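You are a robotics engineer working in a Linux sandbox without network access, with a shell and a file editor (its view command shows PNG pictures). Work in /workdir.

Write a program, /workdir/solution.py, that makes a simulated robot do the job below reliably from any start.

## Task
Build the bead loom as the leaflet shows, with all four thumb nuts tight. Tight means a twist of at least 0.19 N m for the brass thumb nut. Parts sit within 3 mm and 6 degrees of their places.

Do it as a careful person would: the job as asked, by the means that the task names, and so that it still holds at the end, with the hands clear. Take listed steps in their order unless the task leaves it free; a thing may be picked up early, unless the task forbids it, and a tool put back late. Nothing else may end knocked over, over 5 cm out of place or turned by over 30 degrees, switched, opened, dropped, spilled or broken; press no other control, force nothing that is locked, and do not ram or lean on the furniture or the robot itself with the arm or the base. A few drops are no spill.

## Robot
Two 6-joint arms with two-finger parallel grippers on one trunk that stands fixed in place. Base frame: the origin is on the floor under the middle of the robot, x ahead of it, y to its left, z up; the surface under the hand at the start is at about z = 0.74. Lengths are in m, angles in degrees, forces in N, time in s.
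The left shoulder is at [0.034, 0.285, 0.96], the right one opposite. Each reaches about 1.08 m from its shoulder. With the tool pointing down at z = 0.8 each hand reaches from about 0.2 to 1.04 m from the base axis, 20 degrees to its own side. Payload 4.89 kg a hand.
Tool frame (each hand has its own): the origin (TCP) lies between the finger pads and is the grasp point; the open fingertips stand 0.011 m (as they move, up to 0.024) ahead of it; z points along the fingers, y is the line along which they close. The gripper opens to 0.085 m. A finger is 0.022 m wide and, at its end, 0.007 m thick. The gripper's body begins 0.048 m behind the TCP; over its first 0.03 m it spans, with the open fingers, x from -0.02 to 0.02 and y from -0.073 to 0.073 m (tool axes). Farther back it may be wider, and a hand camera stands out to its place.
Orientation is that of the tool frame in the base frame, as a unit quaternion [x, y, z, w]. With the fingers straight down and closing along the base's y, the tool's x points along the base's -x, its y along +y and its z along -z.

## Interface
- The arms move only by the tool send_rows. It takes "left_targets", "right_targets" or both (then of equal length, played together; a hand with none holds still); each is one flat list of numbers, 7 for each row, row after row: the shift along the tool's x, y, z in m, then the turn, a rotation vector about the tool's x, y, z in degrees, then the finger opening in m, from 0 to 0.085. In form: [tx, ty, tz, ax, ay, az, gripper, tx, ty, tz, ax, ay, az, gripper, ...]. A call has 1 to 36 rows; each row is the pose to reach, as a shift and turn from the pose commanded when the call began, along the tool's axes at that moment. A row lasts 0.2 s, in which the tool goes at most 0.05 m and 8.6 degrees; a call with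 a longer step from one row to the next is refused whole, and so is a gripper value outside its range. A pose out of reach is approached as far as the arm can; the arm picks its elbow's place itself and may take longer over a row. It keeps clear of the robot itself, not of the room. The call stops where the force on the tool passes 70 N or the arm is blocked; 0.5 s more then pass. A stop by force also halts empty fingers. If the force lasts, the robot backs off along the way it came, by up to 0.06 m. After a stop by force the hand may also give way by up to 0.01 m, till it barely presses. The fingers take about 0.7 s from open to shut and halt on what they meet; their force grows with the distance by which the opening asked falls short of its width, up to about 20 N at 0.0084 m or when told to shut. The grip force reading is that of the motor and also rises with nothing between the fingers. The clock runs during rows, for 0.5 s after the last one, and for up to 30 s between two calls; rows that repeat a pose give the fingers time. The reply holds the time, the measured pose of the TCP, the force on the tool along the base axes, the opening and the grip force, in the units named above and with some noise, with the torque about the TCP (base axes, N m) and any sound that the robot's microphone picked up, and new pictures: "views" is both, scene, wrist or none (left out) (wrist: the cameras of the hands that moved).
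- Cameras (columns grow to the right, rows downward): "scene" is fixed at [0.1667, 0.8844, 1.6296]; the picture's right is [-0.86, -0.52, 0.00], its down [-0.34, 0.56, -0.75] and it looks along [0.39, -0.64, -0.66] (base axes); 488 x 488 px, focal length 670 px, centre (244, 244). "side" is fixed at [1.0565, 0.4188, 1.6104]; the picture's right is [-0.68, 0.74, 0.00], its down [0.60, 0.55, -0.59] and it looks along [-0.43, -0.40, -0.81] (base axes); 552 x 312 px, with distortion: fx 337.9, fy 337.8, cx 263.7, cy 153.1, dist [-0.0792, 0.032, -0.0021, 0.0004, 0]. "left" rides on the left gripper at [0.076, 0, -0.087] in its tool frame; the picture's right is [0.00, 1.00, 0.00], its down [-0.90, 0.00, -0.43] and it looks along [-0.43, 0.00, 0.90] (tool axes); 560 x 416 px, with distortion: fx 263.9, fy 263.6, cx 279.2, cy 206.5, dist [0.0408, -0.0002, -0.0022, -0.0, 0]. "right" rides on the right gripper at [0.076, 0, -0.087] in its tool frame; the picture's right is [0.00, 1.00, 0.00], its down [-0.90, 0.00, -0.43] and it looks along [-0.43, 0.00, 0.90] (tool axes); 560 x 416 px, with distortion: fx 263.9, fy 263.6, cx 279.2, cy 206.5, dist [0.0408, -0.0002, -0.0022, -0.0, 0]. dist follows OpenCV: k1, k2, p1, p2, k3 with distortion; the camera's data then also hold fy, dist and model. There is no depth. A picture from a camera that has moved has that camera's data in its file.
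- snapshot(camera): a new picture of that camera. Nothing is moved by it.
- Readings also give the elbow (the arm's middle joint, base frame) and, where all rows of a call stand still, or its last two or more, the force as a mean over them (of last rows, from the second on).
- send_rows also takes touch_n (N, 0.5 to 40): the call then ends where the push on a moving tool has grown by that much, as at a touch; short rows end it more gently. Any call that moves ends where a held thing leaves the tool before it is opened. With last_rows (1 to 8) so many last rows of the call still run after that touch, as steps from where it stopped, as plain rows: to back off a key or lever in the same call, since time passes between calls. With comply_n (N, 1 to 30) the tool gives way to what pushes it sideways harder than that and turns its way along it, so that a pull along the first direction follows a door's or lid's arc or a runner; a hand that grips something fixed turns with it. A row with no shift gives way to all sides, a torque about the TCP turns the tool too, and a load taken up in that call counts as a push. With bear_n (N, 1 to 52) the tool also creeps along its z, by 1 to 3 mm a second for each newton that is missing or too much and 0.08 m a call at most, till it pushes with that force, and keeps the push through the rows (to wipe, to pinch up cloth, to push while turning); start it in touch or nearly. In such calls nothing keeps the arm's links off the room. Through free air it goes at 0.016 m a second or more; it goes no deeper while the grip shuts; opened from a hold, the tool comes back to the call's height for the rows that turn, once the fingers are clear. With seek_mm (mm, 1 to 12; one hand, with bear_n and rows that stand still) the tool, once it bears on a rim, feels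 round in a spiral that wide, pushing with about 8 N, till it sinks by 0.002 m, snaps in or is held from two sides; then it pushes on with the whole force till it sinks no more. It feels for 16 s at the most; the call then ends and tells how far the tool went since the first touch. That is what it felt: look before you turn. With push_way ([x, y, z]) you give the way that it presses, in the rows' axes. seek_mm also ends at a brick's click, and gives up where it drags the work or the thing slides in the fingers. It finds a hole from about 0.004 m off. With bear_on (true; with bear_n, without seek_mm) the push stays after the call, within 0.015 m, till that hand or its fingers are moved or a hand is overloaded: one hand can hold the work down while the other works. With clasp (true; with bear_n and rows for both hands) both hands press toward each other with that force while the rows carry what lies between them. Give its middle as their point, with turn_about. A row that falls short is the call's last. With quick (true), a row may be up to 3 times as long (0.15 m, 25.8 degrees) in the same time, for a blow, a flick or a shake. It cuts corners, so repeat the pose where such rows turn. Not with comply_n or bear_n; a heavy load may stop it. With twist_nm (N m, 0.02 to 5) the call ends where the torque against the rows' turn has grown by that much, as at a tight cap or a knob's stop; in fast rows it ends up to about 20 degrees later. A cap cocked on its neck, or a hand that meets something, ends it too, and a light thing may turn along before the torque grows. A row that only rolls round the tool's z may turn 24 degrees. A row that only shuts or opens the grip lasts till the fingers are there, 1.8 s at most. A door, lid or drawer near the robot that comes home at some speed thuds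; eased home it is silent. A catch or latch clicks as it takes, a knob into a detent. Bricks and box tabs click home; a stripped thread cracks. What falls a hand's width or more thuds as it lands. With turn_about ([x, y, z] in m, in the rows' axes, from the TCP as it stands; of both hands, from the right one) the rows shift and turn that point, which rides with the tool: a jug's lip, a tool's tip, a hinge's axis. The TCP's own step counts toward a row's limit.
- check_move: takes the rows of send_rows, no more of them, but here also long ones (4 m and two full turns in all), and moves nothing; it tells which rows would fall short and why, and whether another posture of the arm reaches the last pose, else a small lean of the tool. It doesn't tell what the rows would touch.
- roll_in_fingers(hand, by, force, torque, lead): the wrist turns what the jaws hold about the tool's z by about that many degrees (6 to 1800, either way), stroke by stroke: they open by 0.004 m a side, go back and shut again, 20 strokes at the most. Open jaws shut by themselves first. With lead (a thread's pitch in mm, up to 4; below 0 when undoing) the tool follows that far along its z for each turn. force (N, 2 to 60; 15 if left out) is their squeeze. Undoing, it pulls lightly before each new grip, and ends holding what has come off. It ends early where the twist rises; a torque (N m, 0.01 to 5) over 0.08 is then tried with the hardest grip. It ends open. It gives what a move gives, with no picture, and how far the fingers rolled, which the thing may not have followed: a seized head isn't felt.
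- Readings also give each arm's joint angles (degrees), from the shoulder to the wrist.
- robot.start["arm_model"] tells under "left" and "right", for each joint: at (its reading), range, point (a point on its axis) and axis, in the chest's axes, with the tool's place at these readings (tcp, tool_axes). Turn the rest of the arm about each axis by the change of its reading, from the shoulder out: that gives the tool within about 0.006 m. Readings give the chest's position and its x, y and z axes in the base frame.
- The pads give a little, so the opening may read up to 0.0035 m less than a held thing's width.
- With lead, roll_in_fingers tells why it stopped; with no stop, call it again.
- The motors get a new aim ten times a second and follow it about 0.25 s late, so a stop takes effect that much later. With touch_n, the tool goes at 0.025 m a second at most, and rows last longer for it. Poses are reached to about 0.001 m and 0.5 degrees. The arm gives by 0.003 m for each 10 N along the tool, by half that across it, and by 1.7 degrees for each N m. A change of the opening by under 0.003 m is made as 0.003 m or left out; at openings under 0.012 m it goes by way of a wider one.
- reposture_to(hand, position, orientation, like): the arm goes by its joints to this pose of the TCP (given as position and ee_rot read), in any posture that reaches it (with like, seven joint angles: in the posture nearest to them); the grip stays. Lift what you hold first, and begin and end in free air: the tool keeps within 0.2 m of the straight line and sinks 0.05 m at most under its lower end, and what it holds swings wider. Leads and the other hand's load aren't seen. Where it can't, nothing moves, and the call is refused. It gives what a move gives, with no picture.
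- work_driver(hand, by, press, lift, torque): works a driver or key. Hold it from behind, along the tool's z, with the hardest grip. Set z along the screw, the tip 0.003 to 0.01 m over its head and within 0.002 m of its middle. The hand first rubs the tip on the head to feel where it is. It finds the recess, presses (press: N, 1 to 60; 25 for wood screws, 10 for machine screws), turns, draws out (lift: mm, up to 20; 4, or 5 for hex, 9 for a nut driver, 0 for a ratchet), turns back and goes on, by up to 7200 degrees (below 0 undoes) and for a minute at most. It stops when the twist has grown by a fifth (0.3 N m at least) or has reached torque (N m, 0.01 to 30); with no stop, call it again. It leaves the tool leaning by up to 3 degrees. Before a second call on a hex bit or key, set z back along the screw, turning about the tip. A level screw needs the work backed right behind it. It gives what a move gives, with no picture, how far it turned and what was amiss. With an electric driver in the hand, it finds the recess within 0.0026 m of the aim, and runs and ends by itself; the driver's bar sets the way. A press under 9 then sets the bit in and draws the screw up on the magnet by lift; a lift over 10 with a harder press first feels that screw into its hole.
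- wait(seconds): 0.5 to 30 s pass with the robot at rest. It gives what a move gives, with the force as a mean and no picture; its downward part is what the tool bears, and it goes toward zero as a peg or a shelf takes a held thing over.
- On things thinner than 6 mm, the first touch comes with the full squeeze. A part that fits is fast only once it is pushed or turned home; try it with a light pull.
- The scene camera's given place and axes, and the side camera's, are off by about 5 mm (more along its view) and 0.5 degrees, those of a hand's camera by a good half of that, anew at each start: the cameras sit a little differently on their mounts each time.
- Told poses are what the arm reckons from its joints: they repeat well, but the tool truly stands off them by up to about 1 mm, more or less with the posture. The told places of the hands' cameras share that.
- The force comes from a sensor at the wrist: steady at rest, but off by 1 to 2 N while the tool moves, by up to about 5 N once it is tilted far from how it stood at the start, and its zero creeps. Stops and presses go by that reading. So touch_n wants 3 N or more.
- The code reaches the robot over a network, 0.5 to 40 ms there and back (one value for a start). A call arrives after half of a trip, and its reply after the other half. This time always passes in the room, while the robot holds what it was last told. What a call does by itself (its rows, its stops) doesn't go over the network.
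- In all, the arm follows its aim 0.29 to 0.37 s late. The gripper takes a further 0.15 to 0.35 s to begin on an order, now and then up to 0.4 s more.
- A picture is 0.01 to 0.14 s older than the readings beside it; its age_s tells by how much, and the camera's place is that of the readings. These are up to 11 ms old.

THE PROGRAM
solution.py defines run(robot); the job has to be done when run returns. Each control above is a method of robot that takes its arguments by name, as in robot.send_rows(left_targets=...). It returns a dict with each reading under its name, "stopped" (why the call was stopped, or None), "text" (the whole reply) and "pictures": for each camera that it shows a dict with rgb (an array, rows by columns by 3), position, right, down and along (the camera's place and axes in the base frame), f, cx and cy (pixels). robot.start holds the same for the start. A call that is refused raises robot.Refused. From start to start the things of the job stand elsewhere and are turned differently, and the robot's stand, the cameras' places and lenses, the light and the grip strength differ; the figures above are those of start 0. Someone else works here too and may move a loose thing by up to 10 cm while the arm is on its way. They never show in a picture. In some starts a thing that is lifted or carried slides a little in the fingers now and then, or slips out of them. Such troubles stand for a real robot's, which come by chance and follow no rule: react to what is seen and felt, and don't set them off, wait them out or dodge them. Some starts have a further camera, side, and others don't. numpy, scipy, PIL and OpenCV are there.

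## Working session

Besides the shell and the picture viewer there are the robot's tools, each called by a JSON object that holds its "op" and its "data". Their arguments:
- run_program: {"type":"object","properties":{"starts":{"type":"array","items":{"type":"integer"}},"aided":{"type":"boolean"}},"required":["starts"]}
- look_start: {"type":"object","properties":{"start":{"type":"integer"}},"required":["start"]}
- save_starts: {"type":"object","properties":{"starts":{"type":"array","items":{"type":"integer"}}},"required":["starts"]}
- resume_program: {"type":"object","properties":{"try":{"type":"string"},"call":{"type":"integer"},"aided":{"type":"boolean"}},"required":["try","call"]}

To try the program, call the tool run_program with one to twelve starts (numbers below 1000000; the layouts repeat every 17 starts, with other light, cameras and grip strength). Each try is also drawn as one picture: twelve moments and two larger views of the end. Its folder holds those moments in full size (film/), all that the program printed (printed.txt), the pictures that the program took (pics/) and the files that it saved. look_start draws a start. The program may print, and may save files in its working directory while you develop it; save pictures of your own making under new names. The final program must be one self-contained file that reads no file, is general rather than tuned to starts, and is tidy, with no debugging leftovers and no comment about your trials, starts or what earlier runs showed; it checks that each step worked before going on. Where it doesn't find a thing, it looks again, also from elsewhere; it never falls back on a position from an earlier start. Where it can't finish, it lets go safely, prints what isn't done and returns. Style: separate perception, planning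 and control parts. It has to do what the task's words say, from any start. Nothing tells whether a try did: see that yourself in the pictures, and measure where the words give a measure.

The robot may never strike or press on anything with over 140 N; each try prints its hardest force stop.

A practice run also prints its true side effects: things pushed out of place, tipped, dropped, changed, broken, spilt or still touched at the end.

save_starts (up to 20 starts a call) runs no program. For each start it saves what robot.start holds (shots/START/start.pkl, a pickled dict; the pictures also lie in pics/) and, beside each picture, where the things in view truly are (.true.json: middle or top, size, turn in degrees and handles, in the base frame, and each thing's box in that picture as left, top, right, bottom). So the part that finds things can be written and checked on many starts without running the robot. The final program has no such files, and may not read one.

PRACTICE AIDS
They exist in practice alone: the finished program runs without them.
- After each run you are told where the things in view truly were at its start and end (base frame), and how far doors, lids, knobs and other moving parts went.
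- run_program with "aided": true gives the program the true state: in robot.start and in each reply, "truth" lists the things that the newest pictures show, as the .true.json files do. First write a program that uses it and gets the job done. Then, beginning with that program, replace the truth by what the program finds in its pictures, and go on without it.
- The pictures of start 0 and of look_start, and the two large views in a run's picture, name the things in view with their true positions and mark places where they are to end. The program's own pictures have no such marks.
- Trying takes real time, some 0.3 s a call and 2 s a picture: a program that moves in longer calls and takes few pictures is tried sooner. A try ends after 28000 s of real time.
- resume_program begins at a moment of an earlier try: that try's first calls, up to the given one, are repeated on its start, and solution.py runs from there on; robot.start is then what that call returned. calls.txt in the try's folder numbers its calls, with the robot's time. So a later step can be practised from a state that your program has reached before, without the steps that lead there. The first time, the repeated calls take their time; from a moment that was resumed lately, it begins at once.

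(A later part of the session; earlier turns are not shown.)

```bash
cd /workdir; cat src/00_head.py src/10_shapes.py
```

```text
"""Builds the bead loom: cheeks, dish, spring bars, rollers, keepers and four tight thumb nuts.

Lengths are in millimetres and angles in degrees, except at the robot's own interface.
A pose is a 4 x 4 matrix that takes points from a thing's own frame to the base frame.
"""
import collections
import functools
import itertools
import math

import cv2
import numpy as np
from scipy import ndimage
from scipy.spatial import cKDTree
from scipy.spatial.transform import Rotation

X, Y, Z = np.eye(3)


# ============================================================================ geometry

def pose(position=(0, 0, 0), rotation=None):
    matrix = np.eye(4)
    matrix[:3, 3] = position
    if rotation is not None:
        matrix[:3, :3] = rotation
    return matrix


def turn(axis, degrees):
    return Rotation.from_rotvec(np.asarray(axis, float) * math.radians(degrees)).as_matrix()


def inverse(matrix):
    return pose(-matrix[:3, :3].T @ matrix[:3, 3], matrix[:3, :3].T)


def place(matrix, points):
    return np.asarray(points, float) @ matrix[:3, :3].T + matrix[:3, 3]


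def unit(vectors):
    vectors = np.asarray(vectors, float)
    return vectors / np.maximum(np.linalg.norm(vectors, axis=-1, keepdims=True), 1e-12)


def heading(vector):
    return math.degrees(math.atan2(vector[1], vector[0]))


def wrap(degrees, period=360.0):
    return (degrees + period / 2) % period - period / 2


def angle_between(a, b):
    return math.degrees(math.acos(np.clip(np.dot(unit(a), unit(b)), -1, 1)))


def twist_pose(twist):
    """The small motion that six numbers give: a shift, then a rotation vector in radians."""
    return pose(twist[:3], Rotation.from_rotvec(twist[3:]).as_matrix())


def pose_twist(matrix):
    return np.r_[matrix[:3, 3], Rotation.from_matrix(matrix[:3, :3]).as_rotvec()]


def gap_between(start, end):
    """The distance and the angle from one pose to another."""
    twist = pose_twist(inverse(start) @ end)
    return np.linalg.norm(twist[:3]), math.degrees(np.linalg.norm(twist[3:]))


def shifted(matrix, shift):
    return pose(shift) @ matrix


def lifted(matrix, height):
    return shifted(matrix, height * Z)


def align(a, b):
    """The least rotation that takes direction a to direction b."""
    axis = np.cross(unit(a), unit(b))
    if np.linalg.norm(axis) < 1e-9:
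        axis = np.cross(a, X if abs(unit(a)[0]) < 0.9 else Y)
    return turn(unit(axis), angle_between(a, b))


class Box:
    def __init__(self, low, high):
        self.low, self.high = np.minimum(low, high).astype(float), np.maximum(low, high).astype(float)

    def span(self, eye, rays):
        """Where eye + t * ray enters and leaves the solid."""
        rays = np.where(np.abs(rays) < 1e-9, 1e-9, rays)
        a, b = (self.low - eye) / rays, (self.high - eye) / rays
        return np.minimum(a, b).max(1), np.maximum(a, b).min(1)

    def distance(self, points):
        """Distance to the solid; below zero inside it."""
        out = np.maximum(self.low - points, points - self.high)
        return np.linalg.norm(np.maximum(out, 0), axis=1) + np.minimum(out.max(1), 0)

    def corners(self):
        return np.array(list(itertools.product(*zip(self.low, self.high))))

    def shell(self):
        """Points all over the faces, closer together on a small box."""
        step = np.clip((self.high - self.low).max() / 11, 3, 12)
        axes = [np.linspace(low, high, 1 + math.ceil((high - low) / step)) for low, high in zip(self.low, self.high)]
        points = np.stack(np.meshgrid(*axes), -1).reshape(-1, 3)
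        return points[self.distance(points) > -0.01]


class Cylinder:
    """A round solid along z."""

    def __init__(self, radius, low, high, at=(0, 0)):
        self.radius, self.low, self.high, self.at = radius, low, high, np.array(at, float)

    def span(self, eye, rays):
        flat, start = rays[:, :2], eye[:2] - self.at
        a, b = np.maximum((flat ** 2).sum(1), 1e-12), flat @ start
        root = b * b - a * (start @ start - self.radius ** 2)
        half = np.sqrt(np.maximum(root, 0))
        rise = np.where(np.abs(rays[:, 2]) < 1e-9, 1e-9, rays[:, 2])
        c, d = (self.low - eye[2]) / rise, (self.high - eye[2]) / rise
        enter = np.maximum((-b - half) / a, np.minimum(c, d))
        leave = np.minimum((-b + half) / a, np.maximum(c, d))
        return np.where(root > 0, enter, np.inf), leave

    def distance(self, points):
        out = np.c_[np.linalg.norm(points[:, :2] - self.at, axis=1) - self.radius,
                    np.maximum(self.low - points[:, 2], points[:, 2] - self.high)]
        return np.linalg.norm(np.maximum(out, 0), axis=1) + np.minimum(out.max(1), 0)

    def corners(self):
        rim = np.linspace(0, 2 * np.pi, 16, endpoint=False)
        ring = self.at + self.radius * np.c_[np.cos(rim), np.sin(rim)]
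        return np.vstack([np.c_[ring, np.full(16, z)] for z in (self.low, self.high)])

    shell = corners


# ============================================================================ the things and their shapes
# An edge sample is a row: point, tangent, the normals of the two faces that meet there, and
# a flag for the rim of a hollow, which is darker inside than outside.

def straight_edge(start, end, normal, other_normal, step, hollow=False):
    start, end = np.asarray(start, float), np.asarray(end, float)
    length = np.linalg.norm(end - start)
    count = max(1, round((length - 2) / step))
    along = 1 + (np.arange(count) + 0.5) / count * (length - 2)
    rest = np.r_[unit(end - start), unit(normal), unit(other_normal), hollow]
    return np.c_[start + along[:, None] * rest[:3], np.tile(rest, (count, 1))]


def ring_edge(radius, z, normal, other_normal, count, hollow=False):
    """A circle round z; each normal is given as (outward, up)."""
    angle = (np.arange(count) + 0.5) * 2 * np.pi / count
    out = np.c_[np.cos(angle), np.sin(angle), np.zeros(count)]
    normals = [unit(n[0] * out + n[1] * Z) for n in (normal, other_normal)]
    return np.c_[radius * out + z * Z, np.cross(Z, out), normals[0], normals[1], np.full(count, hollow)]


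def frame_edges(half_x, half_y, z, normal, other_normal, step, at=(0, 0), corner=0.0, hollow=False):
    """A level rectangle without its corners; each normal is given as (outward, up)."""
    middle, edges = np.array([at[0], at[1], z], float), []
    for out, along, far, long in ((X, Y, half_x, half_y), (Y, X, half_y, half_x)):
        for side in (out, -out):
            normals = [n[0] * side + n[1] * Z for n in (normal, other_normal)]
            ends = [middle + far * side + sign * (long - corner) * along for sign in (-1, 1)]
            edges.append(straight_edge(*ends, *normals, step, hollow))
    return np.vstack(edges)


def upright_edges(half_x, half_y, low, high, step, at=(0, 0)):
    return np.vstack([straight_edge((at[0] + a * half_x, at[1] + b * half_y, low),
                                    (at[0] + a * half_x, at[1] + b * half_y, high), a * X, b * Y, step)
                      for a, b in itertools.product((-1, 1), repeat=2)])


def turned_edges(profile, count):
    """The circles of a turned part whose (radius, z) outline runs from its foot to its top."""
    steps = np.diff(profile, axis=0)
    normals = [(0, -1)] + [(dz, -dr) for dr, dz in steps] + [(0, 1)]
    return np.vstack([ring_edge(*point, below, above, count)
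                      for point, below, above in zip(profile, normals, normals[1:])])


def flank_edges(cylinder, eye, step=3.0):
    """The two lines that bound a cylinder as seen from a point."""
    toward = np.r_[eye[:2] - cylinder.at, 0]
    spread = math.degrees(math.acos(min(1.0, cylinder.radius / max(np.linalg.norm(toward), 1e-6))))
    edges = []
    for side in (-1, 1):
        out = turn(Z, side * spread) @ unit(toward)
        foot = np.r_[cylinder.at, 0] + cylinder.radius * out
        facing = np.cross(out, Z) * side
        edges.append(straight_edge(foot + cylinder.low * Z, foot + cylinder.high * Z,
                                   out + facing, out - facing, step))
    return np.vstack(edges)


class Shape:
    """What a kind of thing looks like: solids that hide and block, and edges that show."""

    def __init__(self, name, solids, edges=(), flanks=(), material=None, coloured=None, up=Z):
        self.name, self.solids, self.flanks, self.up = name, solids, flanks, up
        self.material, self.coloured = material, coloured or solids
        self.fixed_edges = np.vstack(edges) if len(edges) else np.zeros((0, 13))
        self.corners = np.vstack([solid.corners() for solid in solids])
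        self.radius = np.linalg.norm(self.corners, axis=1).max()

    def edges(self, eye):
        return np.vstack([self.fixed_edges] + [flank_edges(flank, eye) for flank in self.flanks])

    def distance(self, points):
        return np.min([solid.distance(points) for solid in self.solids], axis=0)

    def filling(self, step):
        """Points spread evenly through the solids."""
        axes = [np.linspace(low + 1, high - 1, max(2, round((high - low) / step)))
                for low, high in zip(self.corners.min(0), self.corners.max(0))]
        points = np.stack(np.meshgrid(*axes), -1).reshape(-1, 3)
        return points[self.distance(points) < 0]


class Thing:
    def __init__(self, shape, where):
        self.shape, self.pose = shape, where

    @property
    def position(self):
        return self.pose[:3, 3]

    @property
    def tilt(self):
        """The angle from the way up that it has in the loom."""
        return angle_between(self.pose[:3, :3] @ self.shape.up, Z)

    def distance(self, points):
        return self.shape.distance(place(inverse(self.pose), points))


UP, DOWN, OUT, IN = (0, 1), (0, -1), (1, 0), (-1, 0)

BASE_TOP, POCKET_FLOOR, RECESS_FLOOR, STUD_TOP = 23.0, 19.0, 19.0, 86.0
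STUDS = [(x, y) for x in (-105.0, 105.0) for y in (-40.0, 40.0)]
NOTCH_OFFSET, NOTCH_DEPTH, AXLE_RADIUS = 19.0, 12.0, 3.0
TRAY_FLOOR, TRAY_RIM = 6.0, 13.0


def base_shape():
    edges = [frame_edges(150, 60, BASE_TOP, UP, OUT, 6),
             frame_edges(36, 26, BASE_TOP, UP, IN, 4, hollow=True)]
    edges += [frame_edges(32.6, 7.6, BASE_TOP, UP, IN, 3.5, at=stud, hollow=True) for stud in STUDS]
    solids = [Box((-150, -60, 0), (150, 60, BASE_TOP))] + [Cylinder(3, BASE_TOP, STUD_TOP, at) for at in STUDS]
    return Shape('loom base', solids, edges, [Cylinder(3, STUD_TOP - 14, STUD_TOP - 2, at) for at in STUDS])


def cheek_shape():
    floor, inner, outer = 23 - NOTCH_DEPTH, NOTCH_OFFSET - 3.4, NOTCH_OFFSET + 3.4
    edges = [frame_edges(30.5, 5.5, -23, DOWN, (1, -1), 3), frame_edges(32, 7, -21.5, (1, -1), OUT, 3),
             upright_edges(32, 7, -21.5, 22.4, 3)]
    edges += [ring_edge(3.3, 23 * up, (0, up), IN, 14, hollow=True) for up in (-1, 1)]
    for a, b in itertools.product((-1, 1), repeat=2):
        for start, end in ((0, inner - 1.5), (outer + 1.5, 32)):
            edges.append(straight_edge((a * start, b * 7, 22.4), (a * end, b * 7, 22.4), b * Y, b * Y + Z, 2.5))
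            edges.append(straight_edge((a * start, b * 6.4, 23), (a * end, b * 6.4, 23), Z, b * Y + Z, 2.5))
        edges.append(straight_edge((a * inner, b * 7, floor), (a * outer, b * 7, floor), Z, b * Y, 2.5))
        wall, facing = a * (NOTCH_OFFSET + b * 3.4), -a * b * X
        edges += [straight_edge((wall, y, floor), (wall, y, 21.5), facing, y * Y, 2.5) for y in (-7, 7)]
        edges.append(straight_edge((wall, -6.4, 21.5), (wall, 6.4, 21.5), facing, facing + Z, 2.5))
        lip = wall + a * b * 1.5
        edges.append(straight_edge((lip, -6.4, 23), (lip, 6.4, 23), Z, facing + Z, 2.5))
    for a in (-1, 1):
        edges.append(straight_edge((a * 32, -6.4, 22.4), (a * 32, 6.4, 22.4), a * X, a * X + Z, 2.5))
        edges.append(straight_edge((a * 31.4, -6.4, 23), (a * 31.4, 6.4, 23), Z, a * X + Z, 2.5))
    solids = [Box((-32, -7, -23), (32, 7, floor)), Box((-inner, -7, floor), (inner, 7, 23))]
    solids += [Box((a * outer, -7, floor), (a * 32, 7, 23)) for a in (-1, 1)]
    return Shape('cheek', solids, edges, material='red wood', coloured=[Box((-32, -7, -23), (32, 7, 23))])


def keeper_shape():
    edges = [frame_edges(32, 7, -2.5, DOWN, OUT, 2.5), upright_edges(32, 7, -2.5, 5.5, 2.5)]
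    edges += [ring_edge(3.3, z, (0, np.sign(z)), IN, 14, hollow=True) for z in (-2.5, 7.5)]
    solids = [Box((-32, -7, -2.5), (32, 7, 7.5))]
    for a in (-1, 1):
        edges.append(straight_edge((-32, a * 7, 5.5), (32, a * 7, 5.5), a * Y, a * Y + Z, 2.5))
        edges.append(straight_edge((-32, a * 5, 7.5), (32, a * 5, 7.5), Z, a * Y + Z, 2.5))
        edges.append(straight_edge((a * 32, -5, 7.5), (a * 32, 5, 7.5), Z, a * X, 2.0))
        edges.append(frame_edges(2.4, 6.5, -7.5, DOWN, OUT, 2.5, at=(a * NOTCH_OFFSET, 0)))
        edges.append(upright_edges(3, 6.8, -6.5, -2.5, 2.5, at=(a * NOTCH_OFFSET, 0)))
        solids.append(Box((a * NOTCH_OFFSET - 3, -6.8, -7.5), (a * NOTCH_OFFSET + 3, 6.8, -2.5)))
    return Shape('keeper', solids, edges, material='dark wood')


def nut_shape():
    edges = [turned_edges([(11.4, -3), (12.2, -2.2), (12.2, 6.2), (11.4, 7)], 30),
             ring_edge(6.0, -7, DOWN, OUT, 14)]
    edges += [ring_edge(3.55, 7 * up, (0, up), IN, 14, hollow=True) for up in (-1, 1)]
    return Shape('nut', [Cylinder(12.2, -3, 7), Cylinder(6.0, -7, -3)], edges, [Cylinder(12.2, -2.5, 6.5)], 'brass')


def bar_shape(name, radius, bevel, coloured=None):
    body = turned_edges([(radius - bevel, -32), (radius, bevel - 32), (radius, 32 - bevel), (radius - bevel, 32)],
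                        round(2.2 * radius))
    tips = [ring_edge(2.7, 52 * end, (0, end), OUT, 10) for end in (-1, 1)]
    flanks = [Cylinder(radius, -29, 29), Cylinder(2.8, 33, 51), Cylinder(2.8, -51, -33)]
    solids = [Cylinder(radius, -32, 32), Cylinder(AXLE_RADIUS, -52, 52)]
    return Shape(name, solids, [body] + tips, flanks, 'steel', coloured, up=Y)


def dish_shape():
    edges = [frame_edges(35, 25, 8, UP, OUT, 3, corner=5), frame_edges(32, 22, 8.7, UP, IN, 3, corner=3, hollow=True),
             frame_edges(34, 24, -6.8, DOWN, OUT, 3, corner=5)]
    solids = [Box((-35, -25, -9), (35, 25, -6))]
    for a in (-1, 1):
        solids += [Box((a * 32, -25, -9), (a * 35, 25, 9)), Box((-35, a * 22, -9), (35, a * 25, 9))]
    return Shape('dish', solids, edges, material='teal', coloured=[Box((-35, -25, -9), (35, 25, 9))])


def tray_shape(cradles=()):
    half_x, half_y = 125, 105
    edges = [frame_edges(half_x - 0.5, half_y - 0.5, TRAY_RIM - 0.8, UP, OUT, 6, corner=6),
             frame_edges(half_x - 3.7, half_y - 3.7, TRAY_RIM - 0.8, UP, IN, 6, corner=6, hollow=True)]
    solids = [Box((-half_x, -half_y, 0), (half_x, half_y, TRAY_FLOOR))]
    for a in (-1, 1):
        solids += [Box((a * (half_x - 4), -half_y, 0), (a * half_x, half_y, TRAY_RIM)),
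                   Box((-half_x, a * (half_y - 4), 0), (half_x, a * half_y, TRAY_RIM))]
    for x, y in cradles:
        solids.append(Box((x - 4, y - 8.5, 0), (x + 4, y + 8.5, 19)))
        for a in (-1, 1):
            solids.append(Box((x - 4, y + a * 4.2, 19), (x + 4, y + a * 8.5, 25.5)))
            edges.append(frame_edges(4, 2.15, 25.5, UP, OUT, 3, at=(x, y + a * 6.35)))
    return Shape('tray', solids, edges)


BASE, CHEEK, KEEPER, NUT, DISH = base_shape(), cheek_shape(), keeper_shape(), nut_shape(), dish_shape()
ROLLER = bar_shape('roller', 11.0, 2.0, [Cylinder(AXLE_RADIUS, 34, 52), Cylinder(AXLE_RADIUS, -52, -34)])
SPRING = bar_shape('spring bar', 6.9, 1.9)
BARS = (ROLLER, SPRING)
PLAIN_TRAY, BAR_TRAY = tray_shape(), tray_shape(list(itertools.product((8, 92), (-66, -22, 22, 66))))
LEAFLET = Shape('leaflet', [Box((0, -212, 0), (260, 212, 300))])
LEAFLET_LEAN = 31.0
TABLE = Shape('table', [Box((-2000, -2000, -100), (2000, 2000, 0))])


class Seat:
    """A part's place in the base's frame, and how far above it the part meets what guides it in."""

    def __init__(self, shape, position, entry):
        self.shape, self.pose, self.entry = shape, pose(position, align(shape.up, Z)), entry


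CHEEK_TOP = POCKET_FLOOR + 46
AXLE_HEIGHT, KEEPER_TOP = CHEEK_TOP - NOTCH_DEPTH + AXLE_RADIUS, CHEEK_TOP + 10
SEATS = (  # in the leaflet's order
    [Seat(CHEEK, (*stud, CHEEK_TOP - 23), STUD_TOP - POCKET_FLOOR) for stud in STUDS]
    + [Seat(DISH, (0, 0, RECESS_FLOOR + 9), BASE_TOP - RECESS_FLOOR)]
    + [Seat(SPRING, (end * (105 - NOTCH_OFFSET), 0, AXLE_HEIGHT), 16) for end in (-1, 1)]
    + [Seat(ROLLER, (end * (105 + NOTCH_OFFSET), 0, AXLE_HEIGHT), 20) for end in (-1, 1)]
    + [Seat(KEEPER, (*stud, KEEPER_TOP - 7.5), STUD_TOP - CHEEK_TOP) for stud in STUDS]
    + [Seat(NUT, (*stud, KEEPER_TOP + 7), STUD_TOP - KEEPER_TOP) for stud in STUDS])


# The hand, in its tool frame.

CAMERA_MOUNT = pose((76.3, -0.1, -86.65), turn(Y, -25.49) @ turn(Z, 90))
FULLY_OPEN = 85.0


def fingertip(opening):
    """How far the fingertips stand ahead of the TCP; they swing forward as they close."""
    link, lever = 58.8, 37.6
    return 10.7 + math.sqrt(link ** 2 - (lever - (FULLY_OPEN - opening) / 2) ** 2) - math.sqrt(link ** 2 - lever ** 2)


def hand_shape(opening):
    tip, gap = fingertip(opening), opening / 2
    solids = [Box((-20, -45, -140), (20, 45, -55))]
    for a in (-1, 1):
        solids += [Box((-11, a * gap, tip - 37.5), (11, a * (gap + 6.6), tip - 3)),
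                   Box((-8, a * gap, tip - 6), (8, a * (gap + 6.6), tip)),
                   Box((-8, a * (gap + 6.6), tip - 40), (8, a * (gap + 13.5), tip - 6)),
                   Box((-14, a * (gap + 0.5), tip - 60), (14, a * (gap + 20), tip - 37)),
                   Box((-20, a * (0.75 * gap + 1), tip - 110), (20, a * (gap + 31), tip - 46)),
                   Box((-20, a * (gap + 31), tip - 110), (20, a * (gap + 48), tip - 58))]
    return Shape('hand', solids)


@functools.cache
def hand_points(opening):
    """Points all over the hand, with its camera and wrist."""
    behind = [Box((-40, -40, -290), (40, 40, -78)), Box((40, -46, -125), (100, 46, -74))]
    return np.vstack([solid.shell() for solid in hand_shape(opening).solids + behind])


def pads_shape(opening):
    """The edges of the finger pads that the hand's own camera sees."""
    tip, gap, edges = fingertip(opening), opening / 2, []
    for a in (-1, 1):
        edges += [straight_edge((-11, a * gap, tip - 30), (-11, a * gap, tip - 5), -X, -a * Y, 2),
                  straight_edge((-6, a * gap, tip), (6, a * gap, tip), Z, -a * Y, 2),
                  straight_edge((11, a * (gap + 6.55), tip - 36), (11, a * (gap + 6.55), tip - 5), X, a * Y, 2.5),
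                  straight_edge((11, a * (gap + 1.45), tip - 36), (11, a * (gap + 1.45), tip - 5), X, X, 2.5),
                  straight_edge((11, a * (gap + 1), tip - 37.4), (11, a * (gap + 7), tip - 37.4), X, -Z, 1.2),
                  straight_edge((10.1, a * (gap + 0.3), tip - 2.1), (10.1, a * (gap + 6.6), tip - 2.1), X, Z, 1.0)]
    return Shape('pads', [Box((-1, -1, 100), (1, 1, 101))], edges)
```

```bash
cd /workdir; cat src/50_arm.py src/60_build.py
```

```text
# ============================================================================ control: one arm

ROWS_PER_CALL = 36
AIM_GRAIN = looseness(0.35, 0.16)


class Arm:
    """Moves one hand by poses in the base frame and keeps its latest readings.

    Rows count from the commanded pose, which is not told and which the arm only follows in steps of
    a millimetre and half a degree. So `aim` estimates it, from what was asked and what was reached.
    """

    def __init__(self, robot, side):
        self.robot, self.side, self.camera = robot, side, Camera()
        self.offset = np.zeros(3)
        self.asked_opening = FULLY_OPEN
        self.grasp = self.load = self.load_as_seen = None
        self.take_in(robot.start)

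    def shift_frame(self, shift):
        """Corrects all told places of this arm by a shift."""
        self.camera.bias, self.offset = self.camera.bias + shift, self.offset + shift
        self.tool, self.aim = shifted(self.tool, shift), shifted(self.aim, shift)

    def take_in(self, reply, asked=None):
        told = pose(1000 * np.array(reply[self.side + '_position']),
                    Rotation.from_quat(reply[self.side + '_ee_rot']).as_matrix())
        self.opening = 1000 * reply[self.side + '_grip_width']
        self.force = np.array(reply[self.side + '_wrist_force'])
        self.twist = reply[self.side + '_ft_torque'][2]
        self.stopped, self.reply = reply['stopped'], reply
        picture = (reply.get('pictures') or {}).get(self.side)
        self.view = None if picture is None else View(picture, self.camera, min(self.opening, FULLY_OPEN))
        if self.view:
            self.offset = self.view.tool[:3, 3] - told[:3, 3]
        self.tool = self.view.tool if self.view else shifted(told, self.offset)
        self.follow_aim(None if self.stopped else asked)

    def follow_aim(self, asked):
        if asked is not None:
            miss = pose_twist(inverse(asked) @ self.tool)
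            doubt = self.doubt + (0.3 * AIM_GRAIN) ** 2
            doubt[:3] += doubt[3] * gap_between(self.aim, asked)[0] ** 2
            if (miss ** 2 < 12 * (doubt + AIM_GRAIN ** 2)).all():
                gain = doubt / (doubt + AIM_GRAIN ** 2)
                self.aim, self.doubt = asked @ twist_pose(gain * miss), (1 - gain) * doubt
                return
        self.aim, self.doubt = self.tool, AIM_GRAIN ** 2

    def send(self, poses, opening=None, look=False, **options):
        if opening is not None:
            self.asked_opening = float(np.clip(opening, 0, FULLY_OPEN))
        rows = []
        for twist in (pose_twist(inverse(self.aim) @ goal) for goal in poses):
            rows += [*(twist[:3] / 1000).tolist(), *np.degrees(twist[3:]).tolist(), self.asked_opening / 1000]
        if look:
            options['views'] = 'wrist'
        self.take_in(self.robot.send_rows(**{self.side + '_targets': rows}, **options), poses[-1])

    def move(self, *goals, step=ROW_SHIFT, turn_step=ROW_TURN, rest=0, look=False, **options):
        """Goes through the goals on straight lines. Returns False where something stopped it."""
        poses = [tool for start, end in zip((self.aim, *goals), goals) for tool in path(start, end, step, turn_step)]
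        poses += [goals[-1]] * rest
        while poses:
            count = sum(1 for _ in itertools.takewhile(lambda tool: abs(yaw_of(tool) - yaw_of(self.aim)) < 170,
                                                       poses[:ROWS_PER_CALL]))
            self.send(poses[:count], look=look and count == len(poses), **options)
            poses = [] if self.stopped else poses[count:]
        return not self.stopped

    def look(self):
        self.send([self.aim], look=True)
        return self.view

    def grip(self, opening, look=False):
        self.send([self.aim] * 3, opening, look=look)


# ============================================================================ control: the job

ATTEMPTS_PER_SEAT = 12
TOUCH = 5.0
NEAR, FAR = (205, 120), (330, 210)  # how far from a spot the camera stands, and how far round it parts are sought
PECKS = [np.zeros(3)] + [radius * turn(Z, angle) @ X for radius, first in ((1.5, 0), (2.8, 30))
                         for angle in range(first, 360, 60)]
SNUG, TIGHT_ENOUGH, TIGHT = 0.1, 0.215, 0.25
NUT_OPENING = 36.0


class Setback(Exception):
    """A step did not work. `spot` is where to look afterwards."""

    def __init__(self, reason, spot=None):
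        super().__init__(reason)
        self.spot = spot


class Builder:
    def __init__(self, robot):
        self.robot, self.world = robot, World()
        self.arms = {side: Arm(robot, side) for side in SIDES}
        self.calibrated, self.surveyed = set(), False
        self.close_views, self.leads = [], []

    # ------------------------------------------------------------------------ getting about

    def use(self, side):
        """Parks the other arm and returns this one."""
        for other in self.arms.values():
            if other.side != side and gap_between(other.tool, parking(other.side))[0] > 20:
                self.travel(other, parking(other.side))
        return self.arms[side]

    def travel(self, arm, goal, look=False):
        """Moves over everything to a goal, feeling its way on the last stretch down."""
        way = route(self.world, arm.side, arm.aim, goal, arm.load)
        low = way[-1][2, 3] > goal[2, 3] + 1
        if arm.move(*way, rest=1, look=look and not low) and low:
            arm.move(goal, step=5, rest=1, look=look, touch_n=TOUCH)
        self.check_grip(arm)
        distance, angle = gap_between(arm.tool, goal)
        if arm.stopped or distance > 5 or angle > 4:
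            raise Setback(f'the {arm.side} hand did not arrive', arm.tool[:3, 3])

    def check_grip(self, arm):
        if arm.load is not None and abs(arm.opening - arm.grasp.width) > 4:
            raise Setback(f'the {arm.load.shape.name} slipped', arm.tool[:3, 3])

    # ------------------------------------------------------------------------ looking

    def look_from(self, arm, tools, opening=FULLY_OPEN):
        if arm.asked_opening != opening:
            arm.move(carrying(arm.aim, self.world.table))
            arm.grip(opening)
        views = []
        for tool in tools:
            self.travel(arm, tool, look=True)
            views.append(arm.view)
        return views

    def look_at(self, arm, spot, distance):
        yaws = (-100, 0, 100) if yaw_of(arm.tool) < 0 else (100, 0, -100)
        return self.look_from(arm, viewpoints(self.world, arm.side, spot, distance, yaws, 10))

    def overview(self, places):
        return [view for side in SIDES for view in self.look_from(
            self.use(side), [pulled_in(side, pose((x, y * SIDES[side], 1100), facing(0))) for x, y in places])]

    def survey(self):
        """Finds the base, the leaflet, the trays and the parts that lie in and round the trays."""
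        world, views = self.world, []
        world.loose = []
        for places in (((520, 240), (720, 240)), ((620, 40), (620, 440))):
            views += self.overview(places)
            world.map_table(views)
            if any(self.measure_base(base) for score, base in flat_candidates(BASE, BASE_TOP, views, world.table, 3)
                   if score > 0.4):
                break
        else:
            raise Setback('the base is not to be seen')
        world.map_table(views)
        for tray in sorted(world.trays, key=lambda tray: tray.position[1]):
            views = self.look_at(self.use(nearer_side(tray.position)), tray.position + 15 * Z, FAR[0])
            world.measure_tray(tray, views)
            world.update_parts(views, tray.position, FAR[1])
        self.surveyed = True

    def measure_base(self, base):
        """Checks and measures the base. Each camera is calibrated on it once, and the arms are made to agree."""
        world = self.world
        world.base = base
        for side in [side for side in SIDES if side not in self.calibrated] or [nearer_side(base.position)]:
            arm = self.use(side)
            tools = viewpoints(world, side, base.position + BASE_TOP * Z, 225, (-70, 70, 0), 8)
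            views = self.look_from(arm, tools[:-1]) + self.look_from(arm, tools[-1:], 35)
            if side in self.calibrated:
                return fit(base, views, world.things(base), FLAT, (9, 6, 3, 2, 1.5)).share > 0.55
            seen = Thing(BASE, base.pose)
            if calibrate(arm.camera, views, seen).share < 0.65:
                arm.camera.error = np.eye(4)
                return False
            balance_colours(arm.camera, views, seen)
            if not self.calibrated:
                world.table = seen.position[2]
                base.pose = pose(seen.position, turn(Z, heading(seen.pose[:3, 0])))
            elif gap_between(base.pose, seen.pose)[0] < 5:
                arm.shift_frame(base.position - seen.position)
            else:
                return False
            self.calibrated.add(side)
        return True

    def track_fixtures(self, views, fixtures, others=()):
        if not all([self.world.track(fixture, views, others) for fixture in fixtures]):
            self.surveyed = False
            raise Setback('the base or a tray has moved')

    def inspect(self, side, spot, scale):
        """Looks at a spot from three sides and takes in what lies there."""
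        spot = np.r_[spot[:2], self.world.table + 15]
        self.close_views = self.look_at(self.use(side), spot, scale[0])
        self.track_fixtures(self.close_views, [self.world.base, *self.world.trays])
        self.world.update_parts(self.close_views, spot, scale[1])

    def search(self, shape):
        """Looks for a part: where something last went amiss, then round the trays and the base, then everywhere."""
        world = self.world
        spots = self.leads[::-1] + [thing.position for thing in (*world.trays, world.base)]
        spots += [np.array([x, y, world.table]) for y in (0, -260, 260, -520, 520) for x in (500, 760)]
        self.leads = []
        for spot in spots:
            self.inspect(nearer_side(spot), spot, FAR)
            if any(part.shape is shape for part in world.loose):
                return
        self.surveyed = False
        raise Setback(f'no {shape.name} is to be seen')

    def plan(self, seat):
        """The next move toward filling a seat, planned from a close look at the part."""
        world = self.world
        if not any(part.shape is seat.shape for part in world.loose):
            self.search(seat.shape)
        parts = [part for part in world.loose if part.shape is seat.shape]
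        move = choose_move(world, parts, seat)
        spot = (move.grasp.part if move else parts[0]).position
        self.inspect(move.side if move else nearer_side(spot), spot, NEAR)
        move = choose_move(world, [part for part in world.loose if part.shape is seat.shape
                                   and np.linalg.norm((part.position - spot)[:2]) < 65], seat)
        if move is None:
            raise Setback(f'there is no {seat.shape.name} to take where one was seen', spot)
        return move

    # ------------------------------------------------------------------------ taking and leaving parts

    def pick(self, arm, grasp):
        world, part = self.world, grasp.part
        closing = grasp.tool[:3, 1]
        up = unit(Z - closing * closing[2])
        arm.grip(grasp.opening)
        self.travel(arm, shifted(grasp.tool, 38 * up), look=True)
        if not world.still_there(part, arm.view, self.close_views):
            raise Setback(f'the {part.shape.name} has moved', part.position)
        arm.move(shifted(grasp.tool, 25 * up), grasp.tool, step=4, rest=1, touch_n=TOUCH)
        if gap_between(arm.tool, grasp.tool)[0] < 2.5:
            arm.grip(0, look=True)
        if not -3.5 < arm.opening - grasp.width < 1.9:
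            world.failed_grasps.append(grasp.tool)
            arm.grip(grasp.opening)
            raise Setback(f'the fingers did not close on the {part.shape.name}', part.position)
        world.loose.remove(part)
        middle = place(inverse(arm.tool), part.position) * (1, 0, 1)
        arm.grasp, arm.load = grasp, Thing(part.shape, pose(middle, grasp.hold[:3, :3]))
        arm.load_as_seen = Thing(part.shape, held_pose(arm.load, arm.view)[0])
        arm.move(shifted(arm.aim, 20 * up), step=5)
        self.check_grip(arm)

    def follow_slide(self, arm):
        """Takes from the latest picture how the held part has slid in the fingers."""
        seen, slid = held_pose(arm.load_as_seen, arm.view)
        if slid:
            arm.load.pose = seen @ inverse(arm.load_as_seen.pose) @ arm.load.pose
            arm.load_as_seen.pose = seen

    def let_go(self, arm):
        arm.grip(arm.grasp.opening)
        arm.load = None
        arm.move(lifted(arm.aim, 25), step=6)

    def set_down(self, arm, target):
        self.travel(arm, lifted(target, 20) @ inverse(arm.load.pose), look=True)
        self.follow_slide(arm)
        arm.move(lifted(target, 12) @ inverse(arm.load.pose), lifted(target, -6) @ inverse(arm.load.pose),
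                 step=2, touch_n=3.5)
        self.world.loose.append(Thing(arm.load.shape, target))
        self.let_go(arm)

    def line_up(self, arm, seat):
        """From a picture over the seat: measures base and load anew, and returns the part's target pose."""
        self.check_grip(arm)
        self.follow_slide(arm)
        self.track_fixtures([arm.view], [self.world.base], [Thing(arm.load.shape, arm.tool @ arm.load.pose)])
        if seat.shape is NUT and not squarely_held(arm.load.pose):
            raise Setback('the nut sits askew in the fingers')
        target = min(seat_targets(self.world, arm.side, seat, arm.load.pose),
                     key=lambda way: gap_between(arm.tool, way @ inverse(arm.load.pose))[1])
        if arm.grasp.cost_at(target @ inverse(arm.load.pose), self.world.obstacles()) > 20:
            raise Setback(f'the {seat.shape.name} has slid too far in the fingers')
        return target

    def insert(self, arm, seat, target):
        """Lowers the held part into its seat by touch. A nut goes as far as the start of the thread."""
        home = 8.0 if seat.shape is NUT else 2.0

        def at(height, aside=(0, 0, 0), yaw=0.0):
            return pose(target[:3, 3] + aside + height * Z, turn(Z, yaw) @ target[:3, :3]) @ inverse(arm.load.pose)

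        def height_now():
            return place(arm.tool, arm.load.position)[2] - target[2, 3]

        self.travel(arm, at(seat.entry + 14), look=True)
        for aside in PECKS:
            target = self.line_up(arm, seat)
            arm.move(at(seat.entry + 5, aside), step=3, rest=1, touch_n=TOUCH)
            arm.move(at(seat.entry - 4, aside), at(-4, aside), step=2.5, touch_n=TOUCH)
            if home < height_now() < seat.entry - 3:
                arm.move(at(-4, aside), step=2.5, touch_n=2 * TOUCH)
            if height_now() < 7 and seat.shape is not NUT:
                wiggle = [at(-1.5, aside, yaw) for yaw in (0, 1.5, 0, -1.5, 0)]
                arm.move(*wiggle, step=2, turn_step=1, rest=2)
            self.check_grip(arm)
            if height_now() < home:
                return height_now()
            arm.move(at(seat.entry + 8, aside), step=8, rest=1, look=True)
        raise Setback(f'the {seat.shape.name} does not go into its place')

    # ------------------------------------------------------------------------ nuts

    def screw_down(self, arm, seat, height):
        """Turns the held nut down its stud stroke by stroke. Returns the highest twist that it bore."""
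        axis = self.world.seated(seat).position
        first, last = stroke_yaws(arm.side, axis)
        middle, hold = place(arm.tool, arm.load.position) * (1, 1, 0) + axis * Z, arm.load.position
        arm.load, snug, best, slips = None, False, 0.0, 0

        def over(yaw):
            sunk = max(height - (first - yaw) / 360, 0)
            return pose(middle + sunk * Z - facing(yaw) @ hold, facing(yaw))

        for stroke in range(16):
            if stroke:
                arm.grip(NUT_OPENING)
                middle, hold = axis, (fingertip(24) + 4) * Z - 0.5 * Z
                arm.move(over(first), turn_step=20, rest=2)
                zero = arm.twist
                arm.grip(0)
                if not 21 < arm.opening < 27:
                    break
            if snug:
                peak = self.tighten(arm, over, first, zero)
                best, snug, slips = max(best, peak), peak > SNUG / 2, slips + (peak > SNUG / 2)
                if best >= TIGHT or slips >= 4:
                    break
            else:
                turning = [over(yaw) for yaw in np.linspace(first, last, 15)[1:]]
                snug = not arm.move(*turning, turn_step=20 if height > 1.5 else 10, twist_nm=SNUG)
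            height = max(height - (first - yaw_of(arm.tool)) / 360, 0)
        arm.grip(NUT_OPENING)
        arm.move(lifted(arm.aim, 25), step=6)
        return best

    @staticmethod
    def tighten(arm, over, first, zero):
        """Turns on in small steps till the nut bears the wanted twist. Returns the highest twist."""
        peak = 0.0
        for yaw in np.arange(first - 3, first - 100, -3):
            arm.move(over(yaw), rest=2)
            if arm.twist - zero > peak:
                twist = arm.twist
                arm.move(over(yaw), rest=2)
                peak = max(peak, (twist + arm.twist) / 2 - zero)
            if peak >= TIGHT:
                break
        return peak

    # ------------------------------------------------------------------------ the whole job

    def advance(self, seat):
        """Makes one move toward filling a seat, and checks its outcome."""
        move = self.plan(seat)
        arm = self.use(move.side)
        self.pick(arm, move.grasp)
        if move.seat is None:
            self.set_down(arm, move.target)
            return
        height = self.insert(arm, seat, move.target)
        twist = TIGHT
        if seat.shape is NUT:
            twist = self.screw_down(arm, seat, height)
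        else:
            self.let_go(arm)
        spot = self.world.seated(seat).position
        views = self.look_at(arm, spot, NEAR[0])
        self.track_fixtures(views, [self.world.base], [self.world.seated(seat)])
        error = self.world.seating_error(seat, views)
        if error is None or error[0] > 2.6 or error[1] > 5 or twist < TIGHT_ENOUGH:
            raise Setback(f'the {seat.shape.name} is not home', spot)
        self.world.filled.append(seat)

    def recover(self, spot):
        """Frees the hands and looks at the spot where something went amiss."""
        world = self.world
        for arm in self.arms.values():
            if arm.load is not None and arm.opening < 3:
                arm.load = None
            if arm.load is not None:
                self.put_aside(arm)
        if spot is not None and self.surveyed:
            self.leads.append(spot)
            self.inspect(nearer_side(spot), spot, FAR)

    def put_aside(self, arm):
        """Rests the held part on the mat."""
        world, part = self.world, Thing(arm.load.shape, arm.tool @ arm.load.pose)
        arm.grasp.width = arm.opening
        for _, target in sorted(mat_targets(arm.load, free_spots(world, part, [arm.side])), key=lambda way: way[0]):
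            end = target @ inverse(arm.load.pose)
            if workable(arm.side, end, world.table, arm.load) and arm.grasp.cost_at(end, world.obstacles()) < 20:
                self.set_down(arm, target)
                return
        arm.move(lifted(arm.aim, world.table - arm.aim[2, 3]), step=4, touch_n=TOUCH)
        self.leads.append(arm.tool[:3, 3])
        self.let_go(arm)

    def fill(self, seat):
        spot = None
        for _ in range(ATTEMPTS_PER_SEAT):
            try:
                lead, spot = spot, None
                self.recover(lead)
                if not self.surveyed:
                    self.survey()
                self.advance(seat)
            except (Setback, self.robot.Refused) as trouble:
                print(f'Trying again: {trouble}.')
                spot = getattr(trouble, 'spot', None)
            if seat in self.world.filled:
                return True
        return False

    def build(self):
        all(self.fill(seat) for seat in SEATS)
        try:
            self.recover(None)
            for arm in self.arms.values():
                self.travel(arm, parking(arm.side))
        except (Setback, self.robot.Refused) as trouble:
            print(f'The hands are not parked: {trouble}.')
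        undone = collections.Counter(seat.shape.name for seat in SEATS if seat not in self.world.filled)
        print('Not done: ' + ', '.join(f'{count} x {name}' for name, count in undone.items()) + '.' if undone
              else 'The loom is built and its four nuts are tight.')


def run(robot):
    Builder(robot).build()
```

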